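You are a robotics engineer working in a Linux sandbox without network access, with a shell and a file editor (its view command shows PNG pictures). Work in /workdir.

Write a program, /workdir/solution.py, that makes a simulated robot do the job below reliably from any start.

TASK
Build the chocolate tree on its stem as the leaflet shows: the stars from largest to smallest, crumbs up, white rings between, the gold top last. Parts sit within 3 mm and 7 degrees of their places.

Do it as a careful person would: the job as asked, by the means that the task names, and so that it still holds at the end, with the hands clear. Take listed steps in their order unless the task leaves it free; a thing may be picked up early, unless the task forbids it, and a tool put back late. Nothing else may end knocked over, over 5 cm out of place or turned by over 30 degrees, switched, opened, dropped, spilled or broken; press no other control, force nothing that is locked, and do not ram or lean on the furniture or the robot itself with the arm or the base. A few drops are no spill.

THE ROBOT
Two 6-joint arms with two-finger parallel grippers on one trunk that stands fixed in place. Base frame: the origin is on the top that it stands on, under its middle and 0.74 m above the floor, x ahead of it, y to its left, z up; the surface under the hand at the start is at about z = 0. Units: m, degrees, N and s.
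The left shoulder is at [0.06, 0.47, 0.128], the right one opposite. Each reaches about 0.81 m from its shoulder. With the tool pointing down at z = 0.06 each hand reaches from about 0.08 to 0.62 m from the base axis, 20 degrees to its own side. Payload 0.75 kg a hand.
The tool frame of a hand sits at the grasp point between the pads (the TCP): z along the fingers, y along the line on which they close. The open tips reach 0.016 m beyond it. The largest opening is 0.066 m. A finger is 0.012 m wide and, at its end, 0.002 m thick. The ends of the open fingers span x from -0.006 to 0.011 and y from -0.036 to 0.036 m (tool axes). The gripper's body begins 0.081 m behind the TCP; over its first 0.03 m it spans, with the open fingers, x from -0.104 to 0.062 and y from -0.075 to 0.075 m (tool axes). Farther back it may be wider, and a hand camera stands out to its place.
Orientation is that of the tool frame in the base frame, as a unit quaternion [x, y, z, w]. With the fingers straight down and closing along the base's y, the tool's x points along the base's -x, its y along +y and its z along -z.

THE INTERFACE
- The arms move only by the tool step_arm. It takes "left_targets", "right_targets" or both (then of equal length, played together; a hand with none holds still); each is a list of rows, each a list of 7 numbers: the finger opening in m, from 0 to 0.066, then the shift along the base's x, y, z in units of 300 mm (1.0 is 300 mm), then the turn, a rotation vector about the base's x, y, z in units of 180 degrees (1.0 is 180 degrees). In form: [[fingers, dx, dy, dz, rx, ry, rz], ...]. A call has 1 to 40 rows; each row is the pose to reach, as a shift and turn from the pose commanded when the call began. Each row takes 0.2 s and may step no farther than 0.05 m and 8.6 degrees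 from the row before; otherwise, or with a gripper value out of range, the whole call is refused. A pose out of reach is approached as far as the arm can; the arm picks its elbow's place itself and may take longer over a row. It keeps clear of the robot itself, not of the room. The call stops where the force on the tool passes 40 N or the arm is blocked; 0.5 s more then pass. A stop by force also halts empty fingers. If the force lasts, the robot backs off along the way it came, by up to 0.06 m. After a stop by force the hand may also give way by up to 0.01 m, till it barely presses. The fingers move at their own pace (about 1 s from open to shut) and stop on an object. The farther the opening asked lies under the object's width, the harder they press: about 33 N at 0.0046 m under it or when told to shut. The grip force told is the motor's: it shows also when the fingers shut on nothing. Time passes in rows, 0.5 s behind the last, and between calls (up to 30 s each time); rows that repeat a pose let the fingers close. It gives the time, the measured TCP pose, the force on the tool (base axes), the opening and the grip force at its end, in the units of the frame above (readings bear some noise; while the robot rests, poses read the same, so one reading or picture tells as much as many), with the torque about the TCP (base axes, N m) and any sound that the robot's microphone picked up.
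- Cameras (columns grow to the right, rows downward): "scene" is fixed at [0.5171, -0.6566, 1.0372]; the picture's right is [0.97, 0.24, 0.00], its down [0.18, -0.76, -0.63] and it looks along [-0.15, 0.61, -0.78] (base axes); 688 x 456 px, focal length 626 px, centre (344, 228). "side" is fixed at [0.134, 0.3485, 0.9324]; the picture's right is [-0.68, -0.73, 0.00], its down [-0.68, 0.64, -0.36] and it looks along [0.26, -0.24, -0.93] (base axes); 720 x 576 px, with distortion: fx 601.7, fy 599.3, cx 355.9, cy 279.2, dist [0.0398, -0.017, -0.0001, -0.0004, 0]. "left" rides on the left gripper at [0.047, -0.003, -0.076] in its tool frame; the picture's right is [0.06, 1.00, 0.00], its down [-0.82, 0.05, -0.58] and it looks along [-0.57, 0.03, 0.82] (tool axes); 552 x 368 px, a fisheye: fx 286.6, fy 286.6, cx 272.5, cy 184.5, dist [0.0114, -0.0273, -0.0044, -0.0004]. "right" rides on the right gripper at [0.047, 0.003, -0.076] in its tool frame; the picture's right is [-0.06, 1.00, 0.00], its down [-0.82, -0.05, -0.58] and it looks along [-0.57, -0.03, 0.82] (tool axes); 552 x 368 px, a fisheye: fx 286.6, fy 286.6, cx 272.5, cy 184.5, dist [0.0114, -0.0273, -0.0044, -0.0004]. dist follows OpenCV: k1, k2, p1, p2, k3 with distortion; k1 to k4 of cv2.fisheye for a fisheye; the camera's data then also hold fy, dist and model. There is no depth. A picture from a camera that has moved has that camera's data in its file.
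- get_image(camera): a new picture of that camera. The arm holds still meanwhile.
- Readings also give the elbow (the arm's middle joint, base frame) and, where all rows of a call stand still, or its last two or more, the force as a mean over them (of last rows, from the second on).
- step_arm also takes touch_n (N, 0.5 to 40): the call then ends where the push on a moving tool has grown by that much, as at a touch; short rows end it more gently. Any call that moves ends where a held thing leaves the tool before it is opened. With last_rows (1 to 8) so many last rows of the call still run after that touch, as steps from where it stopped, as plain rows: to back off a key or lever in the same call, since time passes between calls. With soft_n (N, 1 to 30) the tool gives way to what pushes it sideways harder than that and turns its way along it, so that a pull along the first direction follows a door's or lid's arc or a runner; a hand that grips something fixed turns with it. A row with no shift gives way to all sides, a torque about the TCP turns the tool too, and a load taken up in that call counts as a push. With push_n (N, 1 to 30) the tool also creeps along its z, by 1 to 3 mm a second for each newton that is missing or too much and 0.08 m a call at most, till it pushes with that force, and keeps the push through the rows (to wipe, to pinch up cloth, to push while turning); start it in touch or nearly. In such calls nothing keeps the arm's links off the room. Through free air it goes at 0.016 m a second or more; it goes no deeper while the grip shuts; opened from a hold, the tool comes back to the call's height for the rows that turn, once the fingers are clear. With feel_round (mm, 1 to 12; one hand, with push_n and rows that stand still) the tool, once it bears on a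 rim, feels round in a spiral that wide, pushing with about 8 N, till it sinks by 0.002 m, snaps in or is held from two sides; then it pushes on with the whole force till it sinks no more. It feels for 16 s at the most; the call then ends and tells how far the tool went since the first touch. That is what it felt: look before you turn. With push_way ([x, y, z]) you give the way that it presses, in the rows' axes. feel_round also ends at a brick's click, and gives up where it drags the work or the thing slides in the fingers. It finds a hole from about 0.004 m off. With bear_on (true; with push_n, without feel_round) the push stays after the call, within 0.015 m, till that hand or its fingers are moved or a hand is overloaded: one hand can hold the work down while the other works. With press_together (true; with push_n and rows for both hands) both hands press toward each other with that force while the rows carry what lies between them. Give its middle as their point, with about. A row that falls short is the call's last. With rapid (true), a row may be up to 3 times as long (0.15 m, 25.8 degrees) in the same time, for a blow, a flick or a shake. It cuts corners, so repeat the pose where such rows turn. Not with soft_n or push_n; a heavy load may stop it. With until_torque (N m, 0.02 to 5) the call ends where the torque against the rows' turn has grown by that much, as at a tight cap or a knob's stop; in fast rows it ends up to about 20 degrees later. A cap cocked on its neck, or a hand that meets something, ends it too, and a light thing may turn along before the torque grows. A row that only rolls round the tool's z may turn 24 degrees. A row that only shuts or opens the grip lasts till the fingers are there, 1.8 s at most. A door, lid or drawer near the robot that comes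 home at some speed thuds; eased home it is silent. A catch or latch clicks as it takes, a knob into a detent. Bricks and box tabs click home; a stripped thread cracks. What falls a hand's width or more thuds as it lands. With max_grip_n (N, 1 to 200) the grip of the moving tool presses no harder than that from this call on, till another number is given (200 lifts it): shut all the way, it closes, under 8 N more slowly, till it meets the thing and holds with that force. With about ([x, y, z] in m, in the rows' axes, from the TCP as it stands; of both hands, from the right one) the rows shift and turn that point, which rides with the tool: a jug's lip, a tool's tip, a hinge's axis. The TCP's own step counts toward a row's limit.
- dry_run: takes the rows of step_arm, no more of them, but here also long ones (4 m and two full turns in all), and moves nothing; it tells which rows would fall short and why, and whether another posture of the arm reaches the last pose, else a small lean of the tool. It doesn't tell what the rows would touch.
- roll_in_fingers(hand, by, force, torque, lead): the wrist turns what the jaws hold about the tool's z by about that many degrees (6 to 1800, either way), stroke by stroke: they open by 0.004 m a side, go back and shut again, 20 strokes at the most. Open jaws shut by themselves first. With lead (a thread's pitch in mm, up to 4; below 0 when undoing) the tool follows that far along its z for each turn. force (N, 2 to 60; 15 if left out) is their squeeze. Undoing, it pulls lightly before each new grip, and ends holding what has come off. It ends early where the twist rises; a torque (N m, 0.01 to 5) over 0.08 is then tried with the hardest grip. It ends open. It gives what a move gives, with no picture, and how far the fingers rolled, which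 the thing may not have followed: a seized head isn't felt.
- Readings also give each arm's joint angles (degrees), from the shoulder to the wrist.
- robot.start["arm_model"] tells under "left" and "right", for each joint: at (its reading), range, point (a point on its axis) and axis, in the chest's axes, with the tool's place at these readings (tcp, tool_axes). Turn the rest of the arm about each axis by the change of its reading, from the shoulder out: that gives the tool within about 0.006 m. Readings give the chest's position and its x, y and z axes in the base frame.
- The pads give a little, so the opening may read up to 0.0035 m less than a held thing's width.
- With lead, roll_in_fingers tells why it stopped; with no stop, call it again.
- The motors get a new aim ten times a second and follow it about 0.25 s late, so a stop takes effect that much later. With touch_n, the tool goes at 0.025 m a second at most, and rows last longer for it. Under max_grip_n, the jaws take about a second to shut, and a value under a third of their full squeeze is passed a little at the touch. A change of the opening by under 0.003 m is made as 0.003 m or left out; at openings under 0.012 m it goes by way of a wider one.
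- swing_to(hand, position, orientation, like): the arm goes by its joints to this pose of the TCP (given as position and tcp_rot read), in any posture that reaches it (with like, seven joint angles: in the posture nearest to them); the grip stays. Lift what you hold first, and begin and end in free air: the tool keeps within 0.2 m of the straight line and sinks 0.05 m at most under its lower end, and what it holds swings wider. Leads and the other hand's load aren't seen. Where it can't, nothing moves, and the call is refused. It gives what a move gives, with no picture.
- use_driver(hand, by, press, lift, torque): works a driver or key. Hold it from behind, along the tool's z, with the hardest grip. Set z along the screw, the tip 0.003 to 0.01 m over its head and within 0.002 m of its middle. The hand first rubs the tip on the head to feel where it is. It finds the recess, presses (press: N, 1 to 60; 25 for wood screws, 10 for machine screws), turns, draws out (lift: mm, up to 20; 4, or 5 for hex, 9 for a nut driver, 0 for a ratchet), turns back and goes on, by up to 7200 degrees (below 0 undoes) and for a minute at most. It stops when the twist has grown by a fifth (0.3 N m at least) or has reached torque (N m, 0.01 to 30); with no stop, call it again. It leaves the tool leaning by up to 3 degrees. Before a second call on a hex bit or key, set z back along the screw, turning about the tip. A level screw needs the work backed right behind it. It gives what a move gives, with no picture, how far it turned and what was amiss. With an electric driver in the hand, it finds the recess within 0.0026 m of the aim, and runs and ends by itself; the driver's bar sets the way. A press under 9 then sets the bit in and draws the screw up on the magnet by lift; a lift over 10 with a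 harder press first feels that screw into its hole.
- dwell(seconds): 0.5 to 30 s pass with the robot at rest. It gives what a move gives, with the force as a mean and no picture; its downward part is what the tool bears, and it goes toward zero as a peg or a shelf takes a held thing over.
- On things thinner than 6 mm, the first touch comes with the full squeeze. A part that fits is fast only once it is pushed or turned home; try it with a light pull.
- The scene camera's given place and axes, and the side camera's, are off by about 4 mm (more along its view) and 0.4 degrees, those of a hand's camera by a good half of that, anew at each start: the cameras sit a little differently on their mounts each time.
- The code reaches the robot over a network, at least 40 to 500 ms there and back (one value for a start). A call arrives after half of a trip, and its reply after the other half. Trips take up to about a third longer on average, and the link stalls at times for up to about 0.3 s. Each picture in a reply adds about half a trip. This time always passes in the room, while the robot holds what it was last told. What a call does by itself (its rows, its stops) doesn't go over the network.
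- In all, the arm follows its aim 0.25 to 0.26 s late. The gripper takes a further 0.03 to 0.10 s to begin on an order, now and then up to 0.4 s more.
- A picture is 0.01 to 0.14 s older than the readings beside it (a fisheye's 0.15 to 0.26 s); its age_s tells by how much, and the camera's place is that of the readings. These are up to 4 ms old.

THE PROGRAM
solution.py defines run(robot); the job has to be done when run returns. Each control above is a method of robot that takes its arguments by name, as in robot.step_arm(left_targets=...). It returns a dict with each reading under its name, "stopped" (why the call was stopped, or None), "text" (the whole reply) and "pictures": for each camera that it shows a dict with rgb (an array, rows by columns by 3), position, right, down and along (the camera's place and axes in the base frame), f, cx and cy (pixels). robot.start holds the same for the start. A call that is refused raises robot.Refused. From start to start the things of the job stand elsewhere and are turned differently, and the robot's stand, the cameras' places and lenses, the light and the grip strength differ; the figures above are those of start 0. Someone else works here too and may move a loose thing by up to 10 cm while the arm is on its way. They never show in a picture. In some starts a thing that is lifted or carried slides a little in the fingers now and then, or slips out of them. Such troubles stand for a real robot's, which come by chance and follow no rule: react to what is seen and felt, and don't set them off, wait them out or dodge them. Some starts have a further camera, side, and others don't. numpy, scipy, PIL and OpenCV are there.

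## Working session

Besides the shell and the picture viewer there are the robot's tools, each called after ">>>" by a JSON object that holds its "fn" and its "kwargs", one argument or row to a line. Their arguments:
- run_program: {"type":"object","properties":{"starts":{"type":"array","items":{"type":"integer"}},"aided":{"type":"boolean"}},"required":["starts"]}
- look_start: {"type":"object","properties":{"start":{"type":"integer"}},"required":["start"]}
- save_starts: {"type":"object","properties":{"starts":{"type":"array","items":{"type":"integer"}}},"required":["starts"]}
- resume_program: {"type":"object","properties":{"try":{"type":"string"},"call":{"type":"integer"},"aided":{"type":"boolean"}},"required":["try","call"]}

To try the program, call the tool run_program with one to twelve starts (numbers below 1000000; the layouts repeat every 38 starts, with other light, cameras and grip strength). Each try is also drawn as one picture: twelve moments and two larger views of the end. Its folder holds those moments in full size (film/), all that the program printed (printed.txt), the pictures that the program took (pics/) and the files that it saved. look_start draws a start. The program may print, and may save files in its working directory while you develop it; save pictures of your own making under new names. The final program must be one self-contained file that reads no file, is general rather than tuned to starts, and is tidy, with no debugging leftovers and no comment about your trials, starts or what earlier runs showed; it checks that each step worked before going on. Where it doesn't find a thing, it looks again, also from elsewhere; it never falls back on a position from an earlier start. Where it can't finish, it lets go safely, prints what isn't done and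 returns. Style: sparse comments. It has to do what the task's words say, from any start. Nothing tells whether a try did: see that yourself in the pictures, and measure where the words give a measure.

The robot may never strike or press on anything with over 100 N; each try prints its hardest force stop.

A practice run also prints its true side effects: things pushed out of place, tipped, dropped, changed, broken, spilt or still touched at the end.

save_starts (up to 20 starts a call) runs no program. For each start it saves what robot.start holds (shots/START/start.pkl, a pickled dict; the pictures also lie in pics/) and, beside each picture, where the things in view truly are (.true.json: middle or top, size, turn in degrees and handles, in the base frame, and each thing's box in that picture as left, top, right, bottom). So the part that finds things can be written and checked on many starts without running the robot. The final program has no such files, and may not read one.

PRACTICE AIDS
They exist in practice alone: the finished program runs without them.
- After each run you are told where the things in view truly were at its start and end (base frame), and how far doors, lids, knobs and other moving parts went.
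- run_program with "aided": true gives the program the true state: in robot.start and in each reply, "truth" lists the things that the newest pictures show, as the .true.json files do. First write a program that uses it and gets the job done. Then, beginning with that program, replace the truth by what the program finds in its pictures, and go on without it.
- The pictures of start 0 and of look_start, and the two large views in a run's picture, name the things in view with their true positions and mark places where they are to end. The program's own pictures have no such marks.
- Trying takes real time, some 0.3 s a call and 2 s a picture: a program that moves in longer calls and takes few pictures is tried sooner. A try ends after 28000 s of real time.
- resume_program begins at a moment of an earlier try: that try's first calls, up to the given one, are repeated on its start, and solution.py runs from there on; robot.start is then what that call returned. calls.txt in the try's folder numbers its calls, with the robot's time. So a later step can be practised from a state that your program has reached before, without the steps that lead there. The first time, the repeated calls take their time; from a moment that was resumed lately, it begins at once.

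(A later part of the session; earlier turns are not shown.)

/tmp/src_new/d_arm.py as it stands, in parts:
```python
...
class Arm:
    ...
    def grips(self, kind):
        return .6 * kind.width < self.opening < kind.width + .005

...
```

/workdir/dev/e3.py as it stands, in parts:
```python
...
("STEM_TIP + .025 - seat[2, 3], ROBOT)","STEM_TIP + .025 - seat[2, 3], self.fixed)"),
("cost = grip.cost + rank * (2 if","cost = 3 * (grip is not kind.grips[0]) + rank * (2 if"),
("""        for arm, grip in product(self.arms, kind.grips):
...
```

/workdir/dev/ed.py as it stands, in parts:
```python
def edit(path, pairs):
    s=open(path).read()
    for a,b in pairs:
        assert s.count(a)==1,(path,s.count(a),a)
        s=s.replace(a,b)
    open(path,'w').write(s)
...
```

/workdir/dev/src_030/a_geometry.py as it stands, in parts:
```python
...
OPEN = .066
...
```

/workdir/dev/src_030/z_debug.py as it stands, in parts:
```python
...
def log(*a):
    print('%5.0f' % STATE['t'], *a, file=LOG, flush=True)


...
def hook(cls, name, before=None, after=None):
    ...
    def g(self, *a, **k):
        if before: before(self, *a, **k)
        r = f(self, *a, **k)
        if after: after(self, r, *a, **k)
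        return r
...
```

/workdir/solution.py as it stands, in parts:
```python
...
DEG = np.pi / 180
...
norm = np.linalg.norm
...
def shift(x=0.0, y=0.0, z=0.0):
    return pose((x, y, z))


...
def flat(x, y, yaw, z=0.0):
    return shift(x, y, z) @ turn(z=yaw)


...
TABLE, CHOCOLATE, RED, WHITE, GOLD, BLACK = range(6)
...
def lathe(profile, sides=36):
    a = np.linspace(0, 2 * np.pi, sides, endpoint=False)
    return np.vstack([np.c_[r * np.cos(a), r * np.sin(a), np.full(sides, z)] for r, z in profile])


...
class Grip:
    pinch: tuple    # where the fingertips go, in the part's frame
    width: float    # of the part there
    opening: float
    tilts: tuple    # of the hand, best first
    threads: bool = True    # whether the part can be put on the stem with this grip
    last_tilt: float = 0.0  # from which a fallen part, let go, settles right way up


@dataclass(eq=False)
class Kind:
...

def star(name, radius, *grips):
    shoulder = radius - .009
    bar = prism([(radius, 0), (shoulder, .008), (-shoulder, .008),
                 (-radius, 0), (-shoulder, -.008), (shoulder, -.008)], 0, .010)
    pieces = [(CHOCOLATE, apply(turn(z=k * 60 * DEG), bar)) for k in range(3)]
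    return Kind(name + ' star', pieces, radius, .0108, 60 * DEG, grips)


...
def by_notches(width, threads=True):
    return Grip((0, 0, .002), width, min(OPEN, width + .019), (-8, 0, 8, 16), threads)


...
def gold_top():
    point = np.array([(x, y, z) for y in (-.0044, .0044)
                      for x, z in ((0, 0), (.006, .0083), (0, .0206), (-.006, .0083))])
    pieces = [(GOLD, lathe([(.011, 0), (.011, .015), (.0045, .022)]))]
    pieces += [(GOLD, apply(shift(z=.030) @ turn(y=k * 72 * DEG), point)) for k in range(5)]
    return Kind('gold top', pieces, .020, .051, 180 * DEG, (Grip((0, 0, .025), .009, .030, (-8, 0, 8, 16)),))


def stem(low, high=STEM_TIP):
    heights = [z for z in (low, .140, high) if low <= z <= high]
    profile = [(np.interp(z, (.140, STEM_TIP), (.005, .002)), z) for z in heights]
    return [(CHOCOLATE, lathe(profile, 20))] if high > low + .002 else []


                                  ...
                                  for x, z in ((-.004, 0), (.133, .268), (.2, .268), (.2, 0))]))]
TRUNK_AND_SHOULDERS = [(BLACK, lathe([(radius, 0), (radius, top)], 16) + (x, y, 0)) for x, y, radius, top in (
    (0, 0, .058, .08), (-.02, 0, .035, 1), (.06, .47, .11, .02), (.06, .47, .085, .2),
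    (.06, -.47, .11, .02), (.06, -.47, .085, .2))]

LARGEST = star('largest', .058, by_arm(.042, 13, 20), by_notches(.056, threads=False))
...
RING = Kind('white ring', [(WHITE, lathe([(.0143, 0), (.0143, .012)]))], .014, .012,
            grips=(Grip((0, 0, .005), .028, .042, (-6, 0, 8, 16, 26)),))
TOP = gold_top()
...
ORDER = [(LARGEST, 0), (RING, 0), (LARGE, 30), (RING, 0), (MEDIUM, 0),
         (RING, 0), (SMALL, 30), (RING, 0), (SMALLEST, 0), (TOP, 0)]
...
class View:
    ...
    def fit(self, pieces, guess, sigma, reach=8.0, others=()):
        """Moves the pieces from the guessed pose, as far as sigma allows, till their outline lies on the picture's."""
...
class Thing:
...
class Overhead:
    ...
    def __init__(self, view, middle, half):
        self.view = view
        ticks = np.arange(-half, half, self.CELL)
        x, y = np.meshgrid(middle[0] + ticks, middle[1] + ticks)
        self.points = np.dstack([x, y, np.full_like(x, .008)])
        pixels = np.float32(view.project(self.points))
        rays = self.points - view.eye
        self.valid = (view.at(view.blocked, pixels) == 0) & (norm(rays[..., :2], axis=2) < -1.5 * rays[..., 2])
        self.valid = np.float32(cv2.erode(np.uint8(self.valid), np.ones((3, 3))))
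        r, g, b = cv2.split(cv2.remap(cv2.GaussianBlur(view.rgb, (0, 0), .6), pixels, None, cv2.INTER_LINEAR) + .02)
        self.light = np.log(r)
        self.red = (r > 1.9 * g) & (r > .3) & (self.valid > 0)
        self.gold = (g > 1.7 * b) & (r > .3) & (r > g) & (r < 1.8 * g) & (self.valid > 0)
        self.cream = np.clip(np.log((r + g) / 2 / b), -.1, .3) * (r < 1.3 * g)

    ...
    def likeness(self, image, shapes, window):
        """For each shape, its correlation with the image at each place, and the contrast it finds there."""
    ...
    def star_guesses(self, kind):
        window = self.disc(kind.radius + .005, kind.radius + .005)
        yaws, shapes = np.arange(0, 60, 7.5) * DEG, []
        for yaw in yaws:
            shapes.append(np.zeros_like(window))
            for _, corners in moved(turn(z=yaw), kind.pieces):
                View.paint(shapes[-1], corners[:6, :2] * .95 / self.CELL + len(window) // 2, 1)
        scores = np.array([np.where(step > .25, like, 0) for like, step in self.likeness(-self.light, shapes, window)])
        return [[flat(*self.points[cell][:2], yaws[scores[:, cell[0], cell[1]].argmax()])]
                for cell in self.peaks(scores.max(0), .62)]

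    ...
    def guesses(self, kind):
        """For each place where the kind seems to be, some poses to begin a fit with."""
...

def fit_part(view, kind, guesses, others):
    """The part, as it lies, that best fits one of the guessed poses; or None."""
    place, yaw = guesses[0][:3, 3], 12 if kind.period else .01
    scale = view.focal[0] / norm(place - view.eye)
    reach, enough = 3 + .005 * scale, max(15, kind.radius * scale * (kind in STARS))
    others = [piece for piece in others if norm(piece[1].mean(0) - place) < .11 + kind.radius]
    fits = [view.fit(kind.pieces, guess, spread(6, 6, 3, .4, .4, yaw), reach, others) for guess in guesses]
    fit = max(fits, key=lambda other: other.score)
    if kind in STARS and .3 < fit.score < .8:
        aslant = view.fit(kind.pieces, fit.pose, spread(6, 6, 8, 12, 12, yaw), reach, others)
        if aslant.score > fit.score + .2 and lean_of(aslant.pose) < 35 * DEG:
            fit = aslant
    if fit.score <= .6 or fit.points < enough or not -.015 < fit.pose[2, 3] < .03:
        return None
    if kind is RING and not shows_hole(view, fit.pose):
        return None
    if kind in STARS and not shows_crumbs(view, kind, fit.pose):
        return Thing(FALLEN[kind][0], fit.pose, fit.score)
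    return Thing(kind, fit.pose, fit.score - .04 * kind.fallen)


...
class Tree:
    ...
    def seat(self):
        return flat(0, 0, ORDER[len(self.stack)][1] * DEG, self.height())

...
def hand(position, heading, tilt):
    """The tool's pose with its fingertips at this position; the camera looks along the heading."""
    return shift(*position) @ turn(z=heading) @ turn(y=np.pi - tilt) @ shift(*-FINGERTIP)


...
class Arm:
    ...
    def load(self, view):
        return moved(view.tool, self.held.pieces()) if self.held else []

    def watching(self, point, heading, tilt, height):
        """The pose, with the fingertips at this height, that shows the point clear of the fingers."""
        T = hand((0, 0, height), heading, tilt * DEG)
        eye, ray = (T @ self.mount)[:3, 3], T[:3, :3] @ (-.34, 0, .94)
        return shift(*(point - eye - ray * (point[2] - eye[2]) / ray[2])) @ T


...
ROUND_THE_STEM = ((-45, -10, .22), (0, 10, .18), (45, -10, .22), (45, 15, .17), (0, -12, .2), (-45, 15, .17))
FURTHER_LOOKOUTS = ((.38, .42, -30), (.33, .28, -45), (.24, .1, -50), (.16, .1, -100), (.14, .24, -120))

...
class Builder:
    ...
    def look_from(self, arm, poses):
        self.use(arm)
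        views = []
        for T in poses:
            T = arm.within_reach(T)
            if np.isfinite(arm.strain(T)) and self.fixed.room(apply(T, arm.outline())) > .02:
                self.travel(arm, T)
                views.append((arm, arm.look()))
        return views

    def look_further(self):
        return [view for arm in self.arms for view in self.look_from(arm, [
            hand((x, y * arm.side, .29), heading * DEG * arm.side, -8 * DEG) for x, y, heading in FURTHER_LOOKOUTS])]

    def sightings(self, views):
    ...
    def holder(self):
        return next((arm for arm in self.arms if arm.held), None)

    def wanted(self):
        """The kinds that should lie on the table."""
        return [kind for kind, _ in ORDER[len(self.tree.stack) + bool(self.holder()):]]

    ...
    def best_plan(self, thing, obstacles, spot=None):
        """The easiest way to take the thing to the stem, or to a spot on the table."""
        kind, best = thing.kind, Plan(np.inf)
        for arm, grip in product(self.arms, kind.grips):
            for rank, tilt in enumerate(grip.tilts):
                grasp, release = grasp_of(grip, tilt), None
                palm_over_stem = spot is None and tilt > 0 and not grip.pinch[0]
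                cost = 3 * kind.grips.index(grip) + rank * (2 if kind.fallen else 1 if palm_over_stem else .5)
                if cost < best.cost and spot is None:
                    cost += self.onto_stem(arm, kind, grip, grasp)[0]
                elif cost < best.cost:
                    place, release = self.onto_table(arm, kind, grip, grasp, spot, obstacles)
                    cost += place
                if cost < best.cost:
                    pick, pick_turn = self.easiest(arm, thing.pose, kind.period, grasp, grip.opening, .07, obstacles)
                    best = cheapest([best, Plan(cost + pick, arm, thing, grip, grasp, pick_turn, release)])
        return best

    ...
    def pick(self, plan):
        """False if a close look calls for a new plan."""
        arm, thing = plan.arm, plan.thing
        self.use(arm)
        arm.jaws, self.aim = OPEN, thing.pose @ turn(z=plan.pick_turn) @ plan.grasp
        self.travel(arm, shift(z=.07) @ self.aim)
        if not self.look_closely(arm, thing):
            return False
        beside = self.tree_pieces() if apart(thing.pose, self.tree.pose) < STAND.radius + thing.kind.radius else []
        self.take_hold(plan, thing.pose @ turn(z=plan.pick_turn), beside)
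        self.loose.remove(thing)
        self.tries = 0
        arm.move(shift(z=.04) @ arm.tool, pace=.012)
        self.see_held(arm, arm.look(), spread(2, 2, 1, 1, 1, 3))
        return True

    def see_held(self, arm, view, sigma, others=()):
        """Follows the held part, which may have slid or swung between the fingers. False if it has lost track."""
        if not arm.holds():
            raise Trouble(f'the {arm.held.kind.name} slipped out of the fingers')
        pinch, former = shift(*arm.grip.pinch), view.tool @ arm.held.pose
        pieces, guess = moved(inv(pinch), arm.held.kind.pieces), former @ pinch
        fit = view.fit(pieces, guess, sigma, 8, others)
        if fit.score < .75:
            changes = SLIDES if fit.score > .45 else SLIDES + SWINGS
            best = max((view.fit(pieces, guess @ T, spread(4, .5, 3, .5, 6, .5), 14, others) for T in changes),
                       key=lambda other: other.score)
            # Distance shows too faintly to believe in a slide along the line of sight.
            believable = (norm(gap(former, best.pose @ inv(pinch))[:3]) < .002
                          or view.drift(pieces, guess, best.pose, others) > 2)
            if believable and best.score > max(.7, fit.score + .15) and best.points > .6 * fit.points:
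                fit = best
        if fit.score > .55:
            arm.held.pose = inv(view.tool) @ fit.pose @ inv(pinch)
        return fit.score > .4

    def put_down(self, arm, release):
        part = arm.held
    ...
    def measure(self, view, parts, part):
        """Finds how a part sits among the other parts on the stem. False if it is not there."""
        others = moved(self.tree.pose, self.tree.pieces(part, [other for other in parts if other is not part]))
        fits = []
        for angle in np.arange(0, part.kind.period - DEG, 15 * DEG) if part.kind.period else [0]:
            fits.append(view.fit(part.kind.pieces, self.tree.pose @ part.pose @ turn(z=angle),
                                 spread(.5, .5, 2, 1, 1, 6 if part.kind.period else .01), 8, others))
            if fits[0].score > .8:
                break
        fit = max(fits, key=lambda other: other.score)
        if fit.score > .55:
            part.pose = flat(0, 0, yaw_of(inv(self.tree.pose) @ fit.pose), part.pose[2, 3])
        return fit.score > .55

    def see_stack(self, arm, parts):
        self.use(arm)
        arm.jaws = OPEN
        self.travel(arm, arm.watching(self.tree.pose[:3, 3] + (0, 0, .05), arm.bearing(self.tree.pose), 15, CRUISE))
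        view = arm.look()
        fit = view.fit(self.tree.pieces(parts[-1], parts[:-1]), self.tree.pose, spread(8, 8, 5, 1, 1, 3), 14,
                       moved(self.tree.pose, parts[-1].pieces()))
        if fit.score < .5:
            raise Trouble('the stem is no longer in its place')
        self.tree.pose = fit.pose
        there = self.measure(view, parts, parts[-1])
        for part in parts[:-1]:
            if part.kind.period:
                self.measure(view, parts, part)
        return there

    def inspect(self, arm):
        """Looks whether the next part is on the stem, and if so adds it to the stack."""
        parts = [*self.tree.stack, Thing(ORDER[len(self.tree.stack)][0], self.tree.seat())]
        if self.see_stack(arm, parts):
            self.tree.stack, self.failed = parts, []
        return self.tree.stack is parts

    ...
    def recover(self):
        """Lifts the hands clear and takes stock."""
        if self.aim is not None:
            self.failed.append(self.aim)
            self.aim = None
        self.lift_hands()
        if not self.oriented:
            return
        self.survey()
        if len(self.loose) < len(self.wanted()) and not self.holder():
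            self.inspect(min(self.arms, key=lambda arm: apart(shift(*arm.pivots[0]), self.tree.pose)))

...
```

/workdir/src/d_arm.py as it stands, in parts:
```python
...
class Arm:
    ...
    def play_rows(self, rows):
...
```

View /workdir/dev/v.jpg

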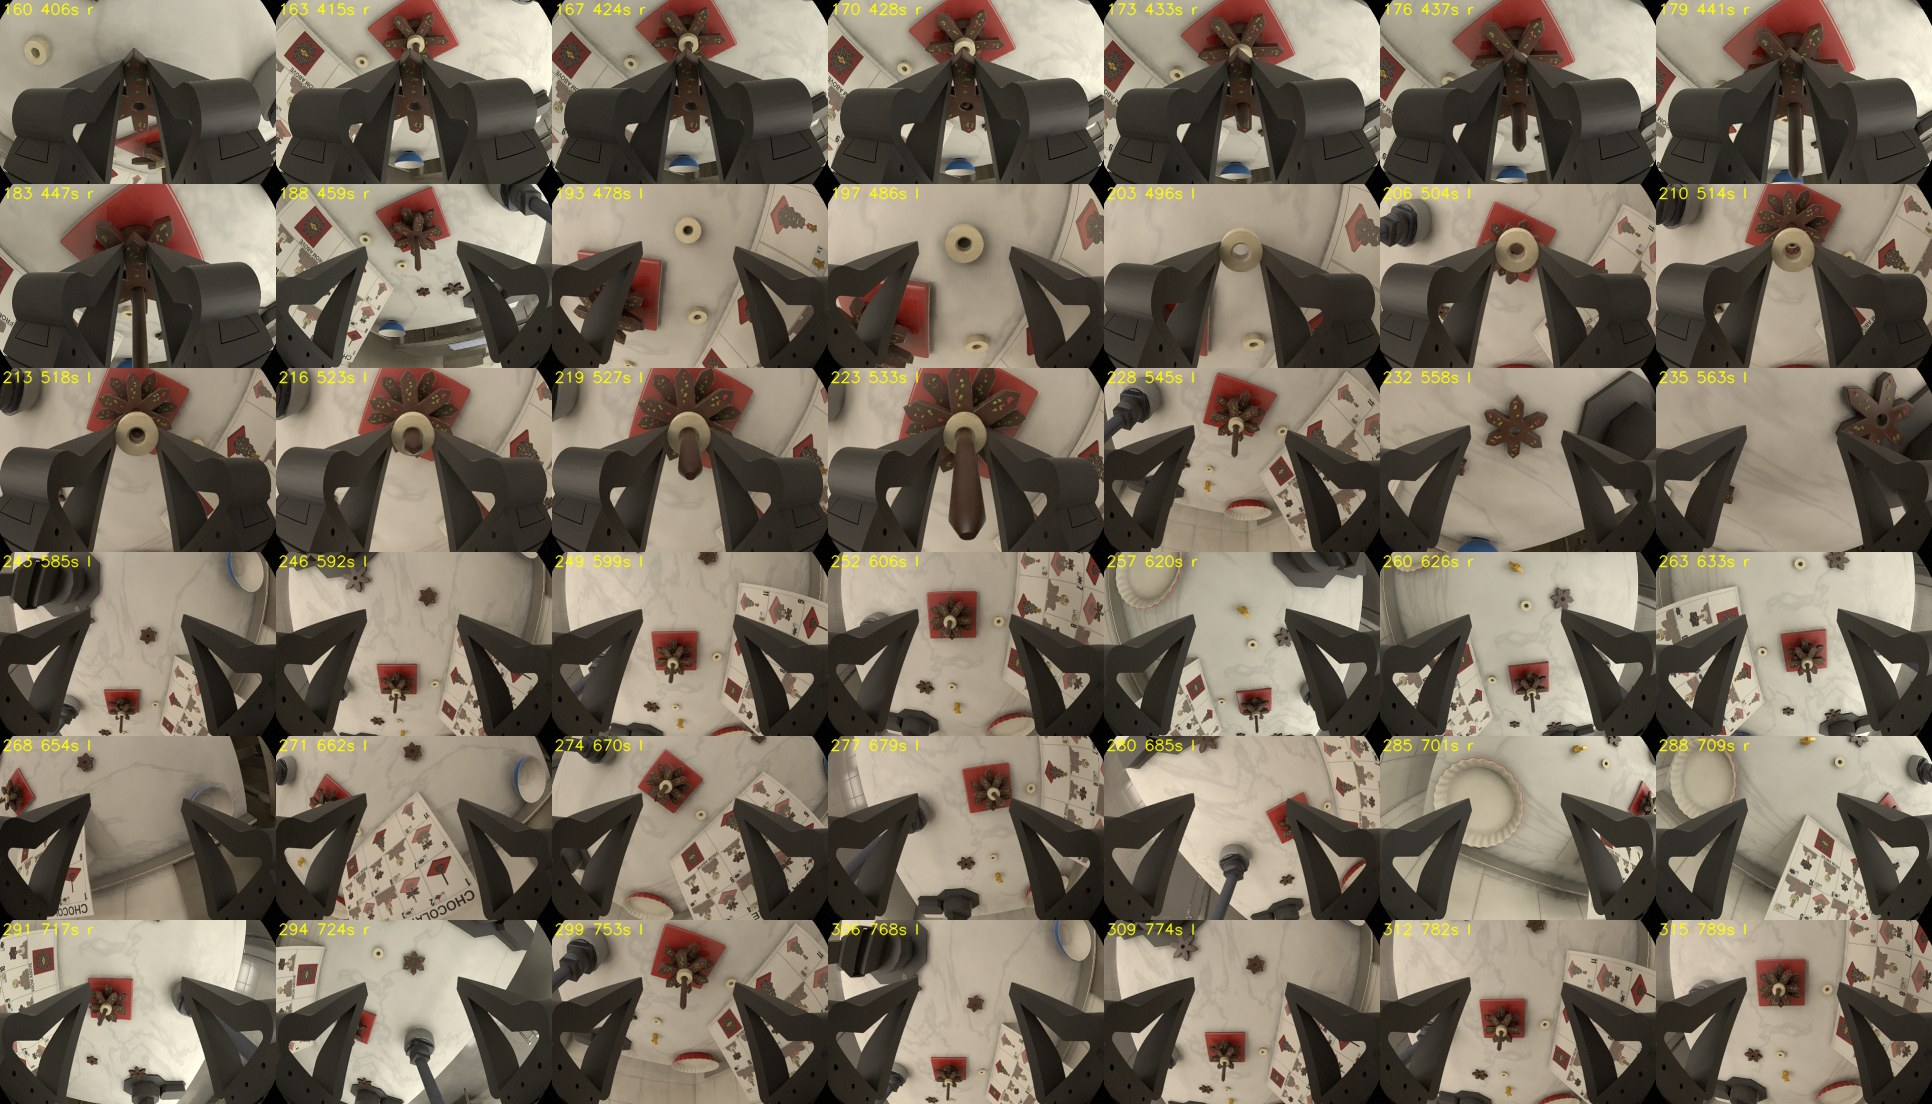

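```bash
cd /workdir/dev; sed -n 90,200p ../src/z_debug.py | cut -c1-260; cat ed.py; python3 - <<'EOF'
import glob,cv2,numpy as np
d='/workdir/runs/031_start220'
calls=[l.split() for l in open(d+'/calls.txt') if l.split() and l.split()[0].isdigit()]
imgs=[int(c[0]) for c in calls if c[3]=='get_image']
files=sorted((f for f in glob.glob(d+'/pics/*.png') if not f.split('/')[-1].startswith('000_')),key=lambda f:int(f.split('/')[-1].split('_')[0]))
F=dict(zip(imgs,files))
pick=[235,246,551,614]
pick=[min(imgs,key=lambda c:abs(c-p)) for p in pick]
print([(c,F[c][-14:]) for c in pick], [c for c in imgs if 530<c<680])
cv2.imwrite('v.jpg',np.uint8(255*(np.vstack([np.hstack([cv2.imread(F[c]) for c in pick[:2]]),np.hstack([cv2.imread(F[c]) for c in pick[2:]])])/255.)**.7),[1,90])
EOF
```

```text
    log('calib', [a.name[0] for a, _, _ in seen].count('l'), len(seen), 'rms', np.sqrt((g ** 2).mean(0)), 'max', abs(g).max(0), ok)
    return T, ok


_run = run
hook(Builder, '__init__', after=lambda s, r, robot: STATE.update(b=s))


def run(robot):
    t0 = time.time()
    try:
        _run(Spy(robot))
    except Exception:
        log(traceback.format_exc()); print(traceback.format_exc()[-600:])
    log('real', time.time() - t0, 'cpu', time.process_time(), 'pics', STATE['n'], 'calls', STATE.get('calls'))
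    b = STATE.get('b'); print('stack', len(b.tree.stack), 't', STATE['t'], 'troubles', STATE.get('troubles'))
    pickle.dump((STATE['views'], STATE['fits']), open('log.pkl', 'wb'))


# ---- harness: lay parts in their fallen poses, then let the program right them
TEST = None


def truth_of(name):
    return [(np.round(np.array(t['centre']) * 1e3), t['yaw'], t.get('tilt')) for t in STATE['last'].get('truth', []) if t['name'].split()[0] == name.split()[0]]


def harness(b):
    b.get_bearings()
    order = list(ORDER)
    for kind in TEST:
        try:
            ORDER.sort(key=lambda item: item[0] is not kind)
            log('TEST', kind.name); b.tree.height = lambda: .09 if kind in (SMALL, SMALLEST, TOP) else .03
            thing = min((t for t in b.loose if t.kind is kind), key=lambda t: t.pose[0, 3])
            if kind in STARS:
                spoil = FALLEN[kind][0]
            else:
                g = kind.grips[0]
                spoil = fallen(kind, np.eye(4), kind.period, Grip((0, 0, .005) if kind is RING else g.pinch, g.width, g.opening, (-30,) if kind is RING else (-10,), last_tilt=57 if kind is RING else 50))
            thing.kind = spoil
            plan = b.plan(kind) if kind is not RING else cheapest(b.relay_plans(thing, kind))
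            arm = plan.arm; b.use(arm); arm.jaws = OPEN
            b.travel(arm, shift(z=.07) @ thing.pose @ turn(z=plan.pick_turn) @ plan.grasp)
            b.look_closely(arm, thing); thing.kind = spoil
            b.take_hold(plan, thing.pose @ turn(z=plan.pick_turn), [])
            b.loose.remove(thing); arm.move(shift(z=.04) @ arm.tool, pace=.012)
            b.put_down(arm, plan.release)
            b.survey()
            for attempt in range(5):
                things = [t for t in b.loose if t.kind.name == kind.name]
                thing = min(things, key=lambda t: apart(t.pose, plan.release))
                if thing.kind.fallen:
                    plan = cheapest(b.relay_plans(thing, kind)); log('TEST plan', plan.cost, plan.arm.name, p6(plan.release @ plan.grasp))
                    if b.pick(plan):
                        b.put_down(plan.arm, plan.release)
                else:
                    arm = plan.arm; b.use(arm); arm.jaws = OPEN
                    b.travel(arm, arm.within_reach(arm.watching(thing.pose[:3, 3], arm.bearing(thing.pose), 0, .09)))
                    b.look_closely(arm, thing); log('TEST seen', thing.kind.fallen, p6(thing.pose), truth_of(kind.name))
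                    if not thing.kind.fallen:
                        break
        except Trouble:
            b.recover()
        except Exception:
            log(traceback.format_exc()); b.recover()
        ORDER[:] = order


_build = Builder.build
Builder.build = lambda b: harness(b) if TEST else _build(b)
_put = Builder.put_down
hook(Arm, 'let_go', before=lambda s, *a: TEST and s.held and (s.look(), log('TEST release', p6(s.tool @ s.held.pose), 'mid', apply(s.tool @ s.held.pose, corners_of(s.held.kind.pieces).mean(0)) * 1e3, truth_of(s.held.kind.name))))


SKEW = 0
_thread = Builder.thread
Builder.thread = lambda b, arm, t: _thread(b, arm, t + SKEW * DEG * (-1) ** (len(b.tree.stack) // 2))

MISS = {}
_see_tree = Builder.see_tree
_threads = []
hook(Builder, 'thread', before=lambda b, *a: _threads.append(len(b.tree.stack)))


def see_tree(b, arm, *a):
    if STATE.get('bias') is not None:
        b.tree.pose = shift(*-STATE['bias']) @ b.tree.pose; STATE['bias'] = None
    part = _see_tree(b, arm, *a); n = len(b.tree.stack)
    if n in MISS and _threads.count(n) == 1:
        STATE['bias'] = apply(turn(z=yaw_of(arm.tool)), np.r_[MISS[n], 0] * MM)
        b.tree.pose = shift(*STATE['bias']) @ b.tree.pose
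    return inv(b.tree.pose) @ arm.tool @ arm.held.pose


Builder.see_tree = see_tree
DROP = ()
MODES = {}
_travel = Builder.travel
_dropped = []


def travel(b, arm, T):
    import sys
    n = len(b.tree.stack)
    if arm.held and n in DROP and n not in _dropped and sys._getframe(1).f_code.co_name == 'thread':
        _dropped.append(n); rng = np.random.default_rng(int(abs(arm.tool[0, 3]) * 1e6)); u = rng.uniform(-.4, .12)
        start = arm.lifted(arm.tool, CRUISE); way = arm.way(start, arm.lifted(T, CRUISE), .02)
        arm.move(*([shift(z=.1 * -u / .4) @ arm.tool] if u < 0 else [start, way[int(u * (len(way) - 1))]]))
        log('TEST drop', arm.held.kind.name, round(u, 2), p6(arm.tool @ arm.held.pose))
        arm.play_rows([[OPEN, 0, 0, 0, 0, 0, 0]] * 2)
def edit(path, pairs):
    s=open(path).read()
    for a,b in pairs:
        assert s.count(a)==1,(path,s.count(a),a)
        s=s.replace(a,b)
    open(path,'w').write(s)
def between(path,a,b,new):
    s=open(path).read(); i=s.index(a); j=s.index(b,i) if b else len(s)
    open(path,'w').write(s[:i]+new+s[j:])
def sub(path,a,b):
    s=open(path).read(); assert a in s,(path,a); open(path,'w').write(s.replace(a,b))
A,B,C,D,E,Z=['/workdir/src/'+n+'.py' for n in ('a_geometry','b_vision','c_find','d_arm','e_job','z_debug')]
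[(235, 's/275_left.png'), (246, 's/287_left.png'), (551, 's/609_left.png'), (614, 's/674_left.png')] [532, 537, 540, 543, 546, 551, 558, 561, 564, 567, 572, 575, 578, 583, 586, 589, 592, 595, 600, 603, 606, 609, 614, 617, 623, 630, 633, 636, 639, 644, 647, 650, 653, 659, 668, 671, 674, 677]
```

View /workdir/dev/v.jpg

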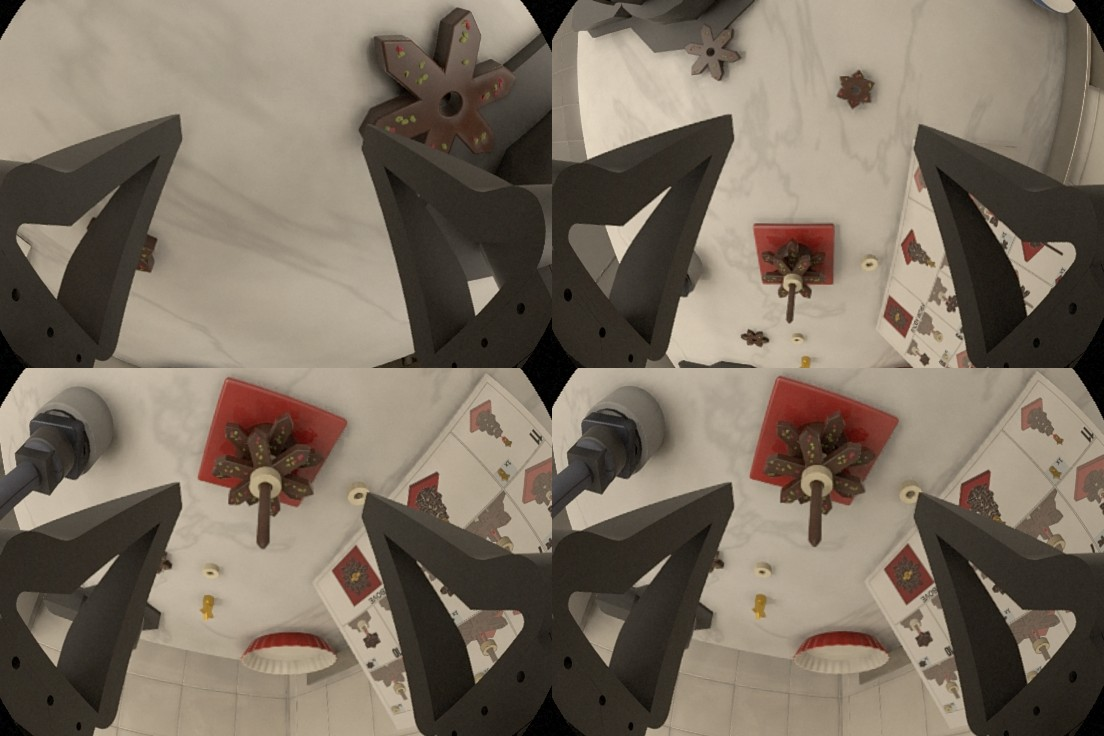

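```bash
cd /workdir/dev; python3 - <<'EOF'
from ed import *
edit(A,[
("""    last_tilt: float = 0.0  # from which a fallen part, let go, settles right way up
""","""    last_tilt: float = 0.0  # from which a fallen part, let go, settles right way up
    cost: float = 0.0       # of taking it instead of the part's usual grip
"""),
("""    return Kind(name + ' star', pieces, radius, .0108, 60 * DEG, grips)
""","""    return Kind(name + ' star', pieces, radius, .0108, 60 * DEG, or_from_beyond(*grips))
"""),
("""def star(name, radius, *grips):
""","""def or_from_beyond(usual, *others):
    \"\"\"The grips, and one that leans away from the shoulder, for a part that lies close by it.\"\"\"
    x, y, z = usual.pinch
    return usual, *others, replace(usual, pinch=(-x, y, max(z, .004)), tilts=(-22, -30, -38), threads=False, cost=8)


def star(name, radius, *grips):
"""),
("""(-8, 0, 8, 16), threads)
""","""(-8, 0, 8, 16), threads, cost=0 if threads else 3)
"""),
("""    return Kind('gold top', pieces, .020, .051, 180 * DEG, (Grip((0, 0, .025), .009, .030, (-8, 0, 8, 16)),))
""","""    grips = or_from_beyond(Grip((0, 0, .025), .009, .030, (-8, 0, 8, 16)))
    return Kind('gold top', pieces, .020, .051, 180 * DEG, grips)
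"""),
("""    (0, 0, .058, .08), (-.02, 0, .035, 1), (.06, .47, .11, .02), (.06, .47, .085, .2),
    (.06, -.47, .11, .02), (.06, -.47, .085, .2))]
""","""    (0, 0, .058, .08), (-.02, 0, .035, 1), *((*place, .085, .2) for place in SHOULDERS))]
"""),
("""TRUNK_AND_SHOULDERS = [""","""SHOULDERS = np.array([(.06, .47), (.06, -.47)])
FOOT = .112     # radius of the flat, dark plate under each shoulder
TRUNK_AND_SHOULDERS = ["""),
("""grips=(Grip((0, 0, .005), .028, .042, (-6, 0, 8, 16, 26)),))""","""grips=or_from_beyond(Grip((0, 0, .005), .028, .042, (-6, 0, 8, 16, 26))))"""),
])
edit(C,[
("""        self.light = np.log(r)
""","""        self.light = np.log(r)
        by_a_foot = norm(self.points[..., None, :2] - SHOULDERS, axis=-1).min(-1) < FOOT + .005
        self.dark = -self.light * (~by_a_foot | (r > 1.15 * b))
"""),
("self.likeness(-self.light, shapes, window)])","self.likeness(self.dark, shapes, window)])"),
("""def fit_part(view""","""def feet_under(kind, T):
    \"\"\"The shoulders' plates that a star lies on; its outline does not show against them.\"\"\"
    return [(BLACK, lathe([(FOOT, 0), (FOOT, .011)]) + (*place, 0)) for place in SHOULDERS
            if kind.period == 60 * DEG and norm(T[:2, 3] - place) < FOOT + kind.radius]


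def fit_part(view"""),
("""< .11 + kind.radius]
    fits =""","""< .11 + kind.radius]
    others += feet_under(kind, guesses[0])
    fits ="""),
])
edit(E,[
("""        return [view for arm in self.arms for view in self.look_from(arm, [
            hand((x, y * arm.side, .29), heading * DEG * arm.side, -8 * DEG) for x, y, heading in FURTHER_LOOKOUTS])]
""","""        views = []
        for arm in self.arms:
            poses = [hand((x, y * arm.side, .29), yaw * DEG * arm.side, -8 * DEG) for x, y, yaw in FURTHER_LOOKOUTS]
            for bearing in np.radians(ROUND_THE_SHOULDER) * arm.side:
                place = flat(*arm.pivots[0, :2], bearing) @ shift(x=.15)
                poses.append(arm.watching(place[:3, 3], bearing, -28, .13))
            views += self.look_from(arm, poses)
        return views
"""),
("""FURTHER_LOOKOUTS = (""","""ROUND_THE_SHOULDER = (-90, -50, -10)
FURTHER_LOOKOUTS = ("""),
("cost = 3 * kind.grips.index(grip) + rank","cost = grip.cost + rank"),
("""plan.pick_turn), beside)""","""plan.pick_turn), beside + feet_under(thing.kind, thing.pose))"""),
("""Finds how a part sits among the other parts on the stem. False if it is not there.""","""Finds how a part sits among the other parts on the stem. Returns the share of its outline that shows."""),
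("""        return fit.score > .55

    def see_stack""","""        return fit.score

    def see_stack"""),
("""        there = self.measure(view, parts, parts[-1])
""","""        bare_ring = self.measure(view, parts[:-1], parts[-2]) if parts[1:] and parts[-2].kind is RING else 0
        there = self.measure(view, parts, parts[-1]) > max(.55, bare_ring)
"""),
("""self.tree.stack, self.failed = parts, []""","""self.tree.stack, self.failed, self.tries = parts, [], 0"""),
("""        if len(self.loose) < len(self.wanted()) and not self.holder():""","""        if self.tries and not self.holder() and len(self.loose) < len(self.wanted()):"""),
])
open(Z,'a').write('''

PRESET = 0
_run2 = run


def run(robot):
    if PRESET:
        start = {**pickle.load(open('/workdir/shots/220/start.pkl', 'rb')), **robot.start}
        start['pictures'] = {c: robot.get_image(camera=c)['pictures'][c] for c in ('left', 'right')}
        robot.start = start

        def preset(s, r, robot):
            for _ in range(PRESET):
                s.tree.stack.append(Thing(ORDER[len(s.tree.stack)][0], s.tree.seat()))
        hook(Builder, '__init__', after=preset)
    _run2(robot)


hook(Builder, 'measure', after=lambda s, r, view, parts, part: log('   measure', len(parts), part.kind.name, round(r, 2)) if part is parts[-1] else None)
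''')
EOF
sed -i 's/^PRESET = 0/PRESET = 4/' ../src/z_debug.py; ./build.sh; python3 -c "
import ast;ast.parse(open('/workdir/solution.py').read())"; cd /tmp && python3 -c "
import sys; sys.path.insert(0,'/workdir'); import solution as s; print([(k.name,[(g.pinch,g.cost,g.threads) for g in k.grips]) for k in (s.MEDIUM,s.SMALL,s.RING,s.TOP)])"; cat /workdir/dev/build.sh
```

```text
1730 ../solution.py
[('medium star', [((-0.032, 0, 0.002), 0.0, True), ((0, 0, 0.002), 3, False), ((0.032, 0, 0.004), 8, False)]), ('small star', [((0, 0, 0.002), 0, True), ((0, 0, 0.004), 8, False)]), ('white ring', [((0, 0, 0.005), 0.0, True), ((0, 0, 0.005), 8, False)]), ('gold top', [((0, 0, 0.025), 0.0, True), ((0, 0, 0.025), 8, False)])]
#!/bin/bash
cd /workdir/src
if [ "$1" = final ]; then cat [a-y]_*.py > ../solution.py; else cat [a-z]_*.py > ../solution.py; fi
python3 -m py_compile ../solution.py && wc -l ../solution.py
```

>>> {"fn": "save_starts", "kwargs": {
  "starts": [220]
}}

```text
shots/220: start.pkl, pics/000_scene.true.json, pics/000_right.true.json, pics/000_left.true.json, pics/000_side.true.json
```

>>> {"fn": "resume_program", "kwargs": {
  "try": "031_start220",
  "call": 235,
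  "aided": true
}}

```text
start 220: the program crashed; ended at 564 s after 2 calls; force stops 0; side effects: none; picture: runs/033_start220/film.png
truly, at the start (base frame, m): chocolate tree stem middle [0.226, 0.04, 0.073], turned -87.0 degrees; largest chocolate star middle [0.155, 0.201, 0.006], turned 15.0 degrees; white chocolate ring middle [0.309, 0.152, 0.006], turned -150.0 degrees; large chocolate star middle [0.173, -0.109, 0.006], turned 178.0 degrees; white chocolate ring middle [0.352, 0.031, 0.006], turned 127.0 degrees; medium chocolate star middle [0.19, 0.34, 0.006], turned 163.0 degrees; white chocolate ring middle [0.311, 0.226, 0.006], turned -98.0 degrees; small chocolate star middle [0.13, -0.221, 0.006], turned 113.0 degrees; white chocolate ring middle [0.228, -0.206, 0.006], turned -120.0 degrees; smallest chocolate star middle [0.299, 0.314, 0.006], turned 85.0 degrees; gold tree top middle [0.248, -0.307, 0.026], turned 139.0 degrees; tree leaflet middle [0.489, 0.045, 0.133], turned -88.0 degrees; pie dish middle [0.51, -0.48, 0.023], turned -90.0 degrees
truly, at the end (base frame, m): chocolate tree stem middle [0.226, 0.04, 0.073], turned -87.0 degrees; largest chocolate star middle [0.226, 0.04, 0.036], turned -27.0 degrees; white chocolate ring middle [0.225, 0.04, 0.07], turned -137.0 degrees; large chocolate star middle [0.225, 0.04, 0.059], turned -177.0 degrees; white chocolate ring middle [0.352, 0.031, 0.006], turned 127.0 degrees; medium chocolate star middle [0.107, 0.361, 0.006], turned 166.0 degrees; white chocolate ring middle [0.226, 0.04, 0.047], turned -108.0 degrees; small chocolate star middle [0.13, -0.221, 0.006], turned 113.0 degrees; white chocolate ring middle [0.228, -0.206, 0.006], turned -120.0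 degrees; smallest chocolate star middle [0.299, 0.314, 0.006], turned 85.0 degrees; gold tree top middle [0.248, -0.307, 0.026], turned 139.0 degrees; pie dish middle [0.51, -0.48, 0.023], turned -90.0 degrees; tree leaflet middle [0.489, 0.045, 0.133], turned -88.0 degrees
Traceback (most recent call last):
  File "solution.py", line 1727, in run
    _run2(robot)
    ~~~~~^^^^^^^
  File "solution.py", line 1710, in run
    _run2(robot)
    ~~~~~^^^^^^^
  File "solution.py", line 1710, in run
    _run2(robot)
    ~~~~~^^^^^^^
  File "solution.py", line 1710, in run
    _run2(robot)
    ~~~~~^^^^^^^
RecursionError: maximum recursion depth exceeded
```

```bash
cd /workdir/dev; python3 - <<'EOF'
from ed import *
s=open(Z).read(); i=s.index('PRESET = 4')
s=s[:i]+s[i:].replace('_run2','_run_preset')
open(Z,'w').write(s)
print(s[s.index("arm.play_rows([[OPEN, 0, 0, 0, 0, 0, 0]] * 2)"):i][:1500])
EOF
./build.sh
```

```text
arm.play_rows([[OPEN, 0, 0, 0, 0, 0, 0]] * 2)
    _travel(b, arm, T)


Builder.travel = travel
_run2 = run


def run(robot):
    from_start = round(robot.start['left_position'][0], 4)
    for x, code in MODES.items():
        if abs(x - from_start) < 2e-4: exec(code, globals()); log('MODE', code)
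    _run2(robot)



1730 ../solution.py
```

>>> {"fn": "resume_program", "kwargs": {
  "try": "031_start220",
  "call": 235,
  "aided": true
}}

```text
start 220: the program ran to its end; ended at 2082 s after 571 calls; force stops 0; side effects: none; picture: runs/034_start220/film.png
truly, at the start (base frame, m): chocolate tree stem middle [0.226, 0.04, 0.073], turned -87.0 degrees; largest chocolate star middle [0.155, 0.201, 0.006], turned 15.0 degrees; white chocolate ring middle [0.309, 0.152, 0.006], turned -150.0 degrees; large chocolate star middle [0.173, -0.109, 0.006], turned 178.0 degrees; white chocolate ring middle [0.352, 0.031, 0.006], turned 127.0 degrees; medium chocolate star middle [0.19, 0.34, 0.006], turned 163.0 degrees; white chocolate ring middle [0.311, 0.226, 0.006], turned -98.0 degrees; small chocolate star middle [0.13, -0.221, 0.006], turned 113.0 degrees; white chocolate ring middle [0.228, -0.206, 0.006], turned -120.0 degrees; smallest chocolate star middle [0.299, 0.314, 0.006], turned 85.0 degrees; gold tree top middle [0.248, -0.307, 0.026], turned 139.0 degrees; tree leaflet middle [0.489, 0.045, 0.133], turned -88.0 degrees; pie dish middle [0.51, -0.48, 0.023], turned -90.0 degrees
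truly, at the end (base frame, m): chocolate tree stem middle [0.226, 0.04, 0.073], turned -87.0 degrees; largest chocolate star middle [0.226, 0.04, 0.036], turned -27.0 degrees; white chocolate ring middle [0.226, 0.04, 0.07], turned -137.0 degrees; large chocolate star middle [0.226, 0.04, 0.059], turned -177.0 degrees; white chocolate ring middle [0.225, 0.04, 0.116], turned -160.0 degrees; medium chocolate star middle [0.226, 0.04, 0.081], turned -147.0 degrees; small chocolate star middle [0.225, 0.04, 0.104], turned 123.0 degrees; white chocolate ring middle [0.226, 0.04, 0.093], turned -106.0 degrees; smallest chocolate star middle [0.226, 0.039, 0.127], turned -27.0 degrees; gold tree top middle [0.226, 0.04, 0.158], turned -87.0 degrees; pie dish middle [0.51, -0.48, 0.023], turned -90.0 degrees; cereal bowl middle [0.56, 0.56, 0.034], turned -90.0 degrees
stack 10 t 2081.7 troubles ['the medium star is nowhere to be seen', 'the medium star is no longer in its place', 'the left arm stopped: stopped in row 4 (left hand): the held thing lef']
```

```bash
cd /workdir/runs/034_start220; grep -n "TROUBLE\|PLAN\|map \|measure\|STOPPED\|SOUND\|TRUTH\|held off\|real\|bearings" log.txt | cut -c1-250 | head -60
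```

```text
1:  571 TRUTH chocolate tree stem [226.  40.  73.] -87.0 0
4:  745 map [('white ring', [355.0, 32.0, -1.0, 0.0]), ('small star', [132.0, -222.0, -1.0, 53.0]), ('white ring', [231.0, -206.0, -2.0, 0.0]), ('smallest star', [297.0, 318.0, 1.0, 25.0]), ('gold top', [251.0, -307.0, 0.0, 140.0])]
5:  745 bearings [array([-0.2,  0. , -0.4, -0.6,  1.4,  0.2]), array([ 0.5, -0.1,  0. , -1. , -0.6, -3. ])] tree [226.   41.    0.    0.    0.   93.7] leaflet [ 391.7 -168.4  381.5  257.4]
6:  745 TROUBLE call 64 the medium star is nowhere to be seen
9:  831 map [('small star', [132.0, -221.0, 1.0, 53.0]), ('white ring', [231.0, -206.0, -2.0, 0.0]), ('smallest star', [297.0, 317.0, -1.0, 25.0]), ('gold top', [252.0, -307.0, 0.0, 140.0]), ('white ring', [352.0, 34.0, 0.0, 0.0])]
10:  969 map [('small star', [132.0, -221.0, 1.0, 53.0]), ('smallest star', [297.0, 317.0, -1.0, 25.0]), ('gold top', [250.0, -308.0, 0.0, -37.0]), ('white ring', [231.0, -206.0, -2.0, 0.0]), ('white ring', [354.0, 33.0, -1.0, 0.0]), ('medium star', 
11:  969 PLAN call 140 medium star left 0.016 tilt -22 cost 10.8 [106.1 362.5] [110.  180.    0.    0.    0.  -87.3] 
12: 1018 TROUBLE call 145 the medium star is no longer in its place
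15: 1082 map [('small star', [132.0, -221.0, 1.0, -6.0]), ('white ring', [231.0, -207.0, -2.0, 0.0]), ('smallest star', [297.0, 316.0, -1.0, 25.0]), ('gold top', [252.0, -307.0, 0.0, -39.0]), ('white ring', [353.0, 33.0, 0.0, 0.0])]
16: 1220 map [('small star', [132.0, -221.0, 1.0, -6.0]), ('smallest star', [297.0, 316.0, -1.0, 25.0]), ('gold top', [250.0, -308.0, 0.0, -37.0]), ('white ring', [231.0, -207.0, -2.0, 0.0]), ('white ring', [354.0, 32.0, -0.0, 0.0]), ('medium star', 
17: 1220 PLAN call 219 medium star left 0.016 tilt -22 cost 13.4 [106.3 362.3] [ 290. -120.    0.    0.    0.  144.] 
32: 1304  held off nominal [-0.2  0.5  1.  -0.1  0.9 -0.3]
33: 1307 STOPPED call 248 stopped in row 4 (left hand): the held thing left the tool; the commanded pose is now the measured one
34: 1307 TRUTH medium chocolate star [ 97. 351.   6.] -160.0 0
35: 1307 TROUBLE call 248 the left arm stopped: stopped in row 4 (left hand): the held thing left the tool; the commanded pose is now the measured one
39: 1375 map [('small star', [132.0, -221.0, -1.0, 53.0]), ('white ring', [231.0, -206.0, -2.0, 0.0]), ('smallest star', [297.0, 316.0, -1.0, 25.0]), ('white ring', [354.0, 33.0, -2.0, -0.0]), ('gold top', [252.0, -307.0, 0.0, -39.0])]
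40: 1508 map [('small star', [133.0, -221.0, -1.0, 53.0]), ('smallest star', [297.0, 316.0, -1.0, 25.0]), ('gold top', [251.0, -309.0, 0.0, -37.0]), ('white ring', [231.0, -206.0, -2.0, 0.0]), ('white ring', [355.0, 33.0, -1.0, 0.0]), ('medium star',
41: 1508 PLAN call 323 medium star left 0.016 tilt -22 cost 10.8 [ 96.1 352.3] [110.  180.    0.    0.    0.  -87.3] 
47: 1563 TRUTH medium chocolate star [ 98. 356.  33.] -161.0 15
49: 1563  held off nominal [  3.6   0.5  -9.6   1.  -15.9  -0. ]
50: 1570 TRUTH medium chocolate star [113. 166.  33.] -155.0 34
51: 1572 TRUTH medium chocolate star [113. 175.  21.] -151.0 22
54: 1579 TRUTH medium chocolate star [109. 183.   6.] -148.0 0
56: 1582 PLAN call 345 medium star left 0.016 tilt 4 cost 0.1 [109.4 180.1] False 
62: 1608 TRUTH medium chocolate star [108. 188.  38.] -148.0 1
64: 1608  held off nominal [ 1.4  0.3  0.9  0.2 -1.   0.3]
65: 1613 TRUTH medium chocolate star [225.  52. 201.] -147.0 1
69: 1619 TRUTH medium chocolate star [223.  41. 164.] -147.0 2
90: 1647 TRUTH medium chocolate star [225.  40.  82.] -147.0 0
93: 1656    #107 measure c3 n33 s0.24 [-0.1 -0.   0.  -0.  -0.  -0. ]
94: 1656    measure 4 white ring 0.24
95: 1656    #107 measure c1 n64 s0.97 [ 0.1  0.3  0.4 -0.3 -0.2 -0.6]
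96: 1656    measure 5 medium star 0.97
97: 1656    #107 measure c1 n72 s0.93 [ 0.2  0.1 -0.1 -0.4 -0.4  0.2]
98: 1656    #107 measure c1 n43 s0.84 [ 0.2  0.2  0.  -0.1 -0.   0.1]
101: 1656 PLAN call 383 white ring right 0.028 tilt 8 cost 2.3 [ 231.1 -206. ] False 
107: 1691 TRUTH white chocolate ring [ 226. -211.   37.] -120.0 1
109: 1691  held off nominal [-0.1 -0.1  0.9 -0.4 -0.8 -0.1]
110: 1696 TRUTH white chocolate ring [218.  -3. 202.] -106.0 0
114: 1702 TRUTH white chocolate ring [225.  40. 166.] -106.0 2
135: 1736 TRUTH white chocolate ring [226.  40.  93.] -106.0 0
138: 1745    #117 measure c3 n34 s0.97 [ 0.   0.1  0.  -0.1  0.1  0. ]
139: 1745    measure 6 white ring 0.97
140: 1745    #117 measure c1 n65 s0.91 [ 0.2 -0.1 -0.6  0.6 -0.3 -0.1]
141: 1745    #117 measure c1 n44 s0.84 [ 0.2 -0.2  0.3  0.3 -0.1 -0.5]
142: 1745    #117 measure c1 n63 s0.97 [ 0.2 -0.   0.3  0.  -0.2 -0.1]
145: 1745 PLAN call 423 small star right 0.052 tilt 8 cost 2.4 [ 133.  -220.6] False 
151: 1770 TRUTH small chocolate star [ 130. -225.   39.] 112.0 1
153: 1770  held off nominal [ 2.2 -0.2  0.6 -0.1 -0.8 -0.6]
154: 1775 TRUTH small chocolate star [205.   2. 199.] 124.0 1
158: 1782 TRUTH small chocolate star [223.  40. 166.] 123.0 2
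175: 1803 TRUTH small chocolate star [225.  40. 104.] 123.0 0
178: 1812    #126 measure c3 n36 s0.19 [ 0.1 -0.  -0.  -0.   0.   0. ]
179: 1812    measure 6 white ring 0.19
180: 1812    #126 measure c1 n47 s0.94 [-0.1 -0.1  0.2  0.3 -0.   0.1]
181: 1812    measure 7 small star 0.94
182: 1812    #126 measure c1 n66 s0.94 [ 0.3 -0.2 -0.4  0.5 -0.3 -0.2]
183: 1812    #126 measure c1 n34 s0.88 [ 0.2 -0.2  0.2 -0.1 -0.2  0.1]
184: 1812    #126 measure c1 n31 s0.94 [ 0.1 -0.1  0.4 -0.  -0.   0. ]
187: 1812 PLAN call 456 white ring left 0.028 tilt -6 cost 3.2 [354.9  32.8] False 
```

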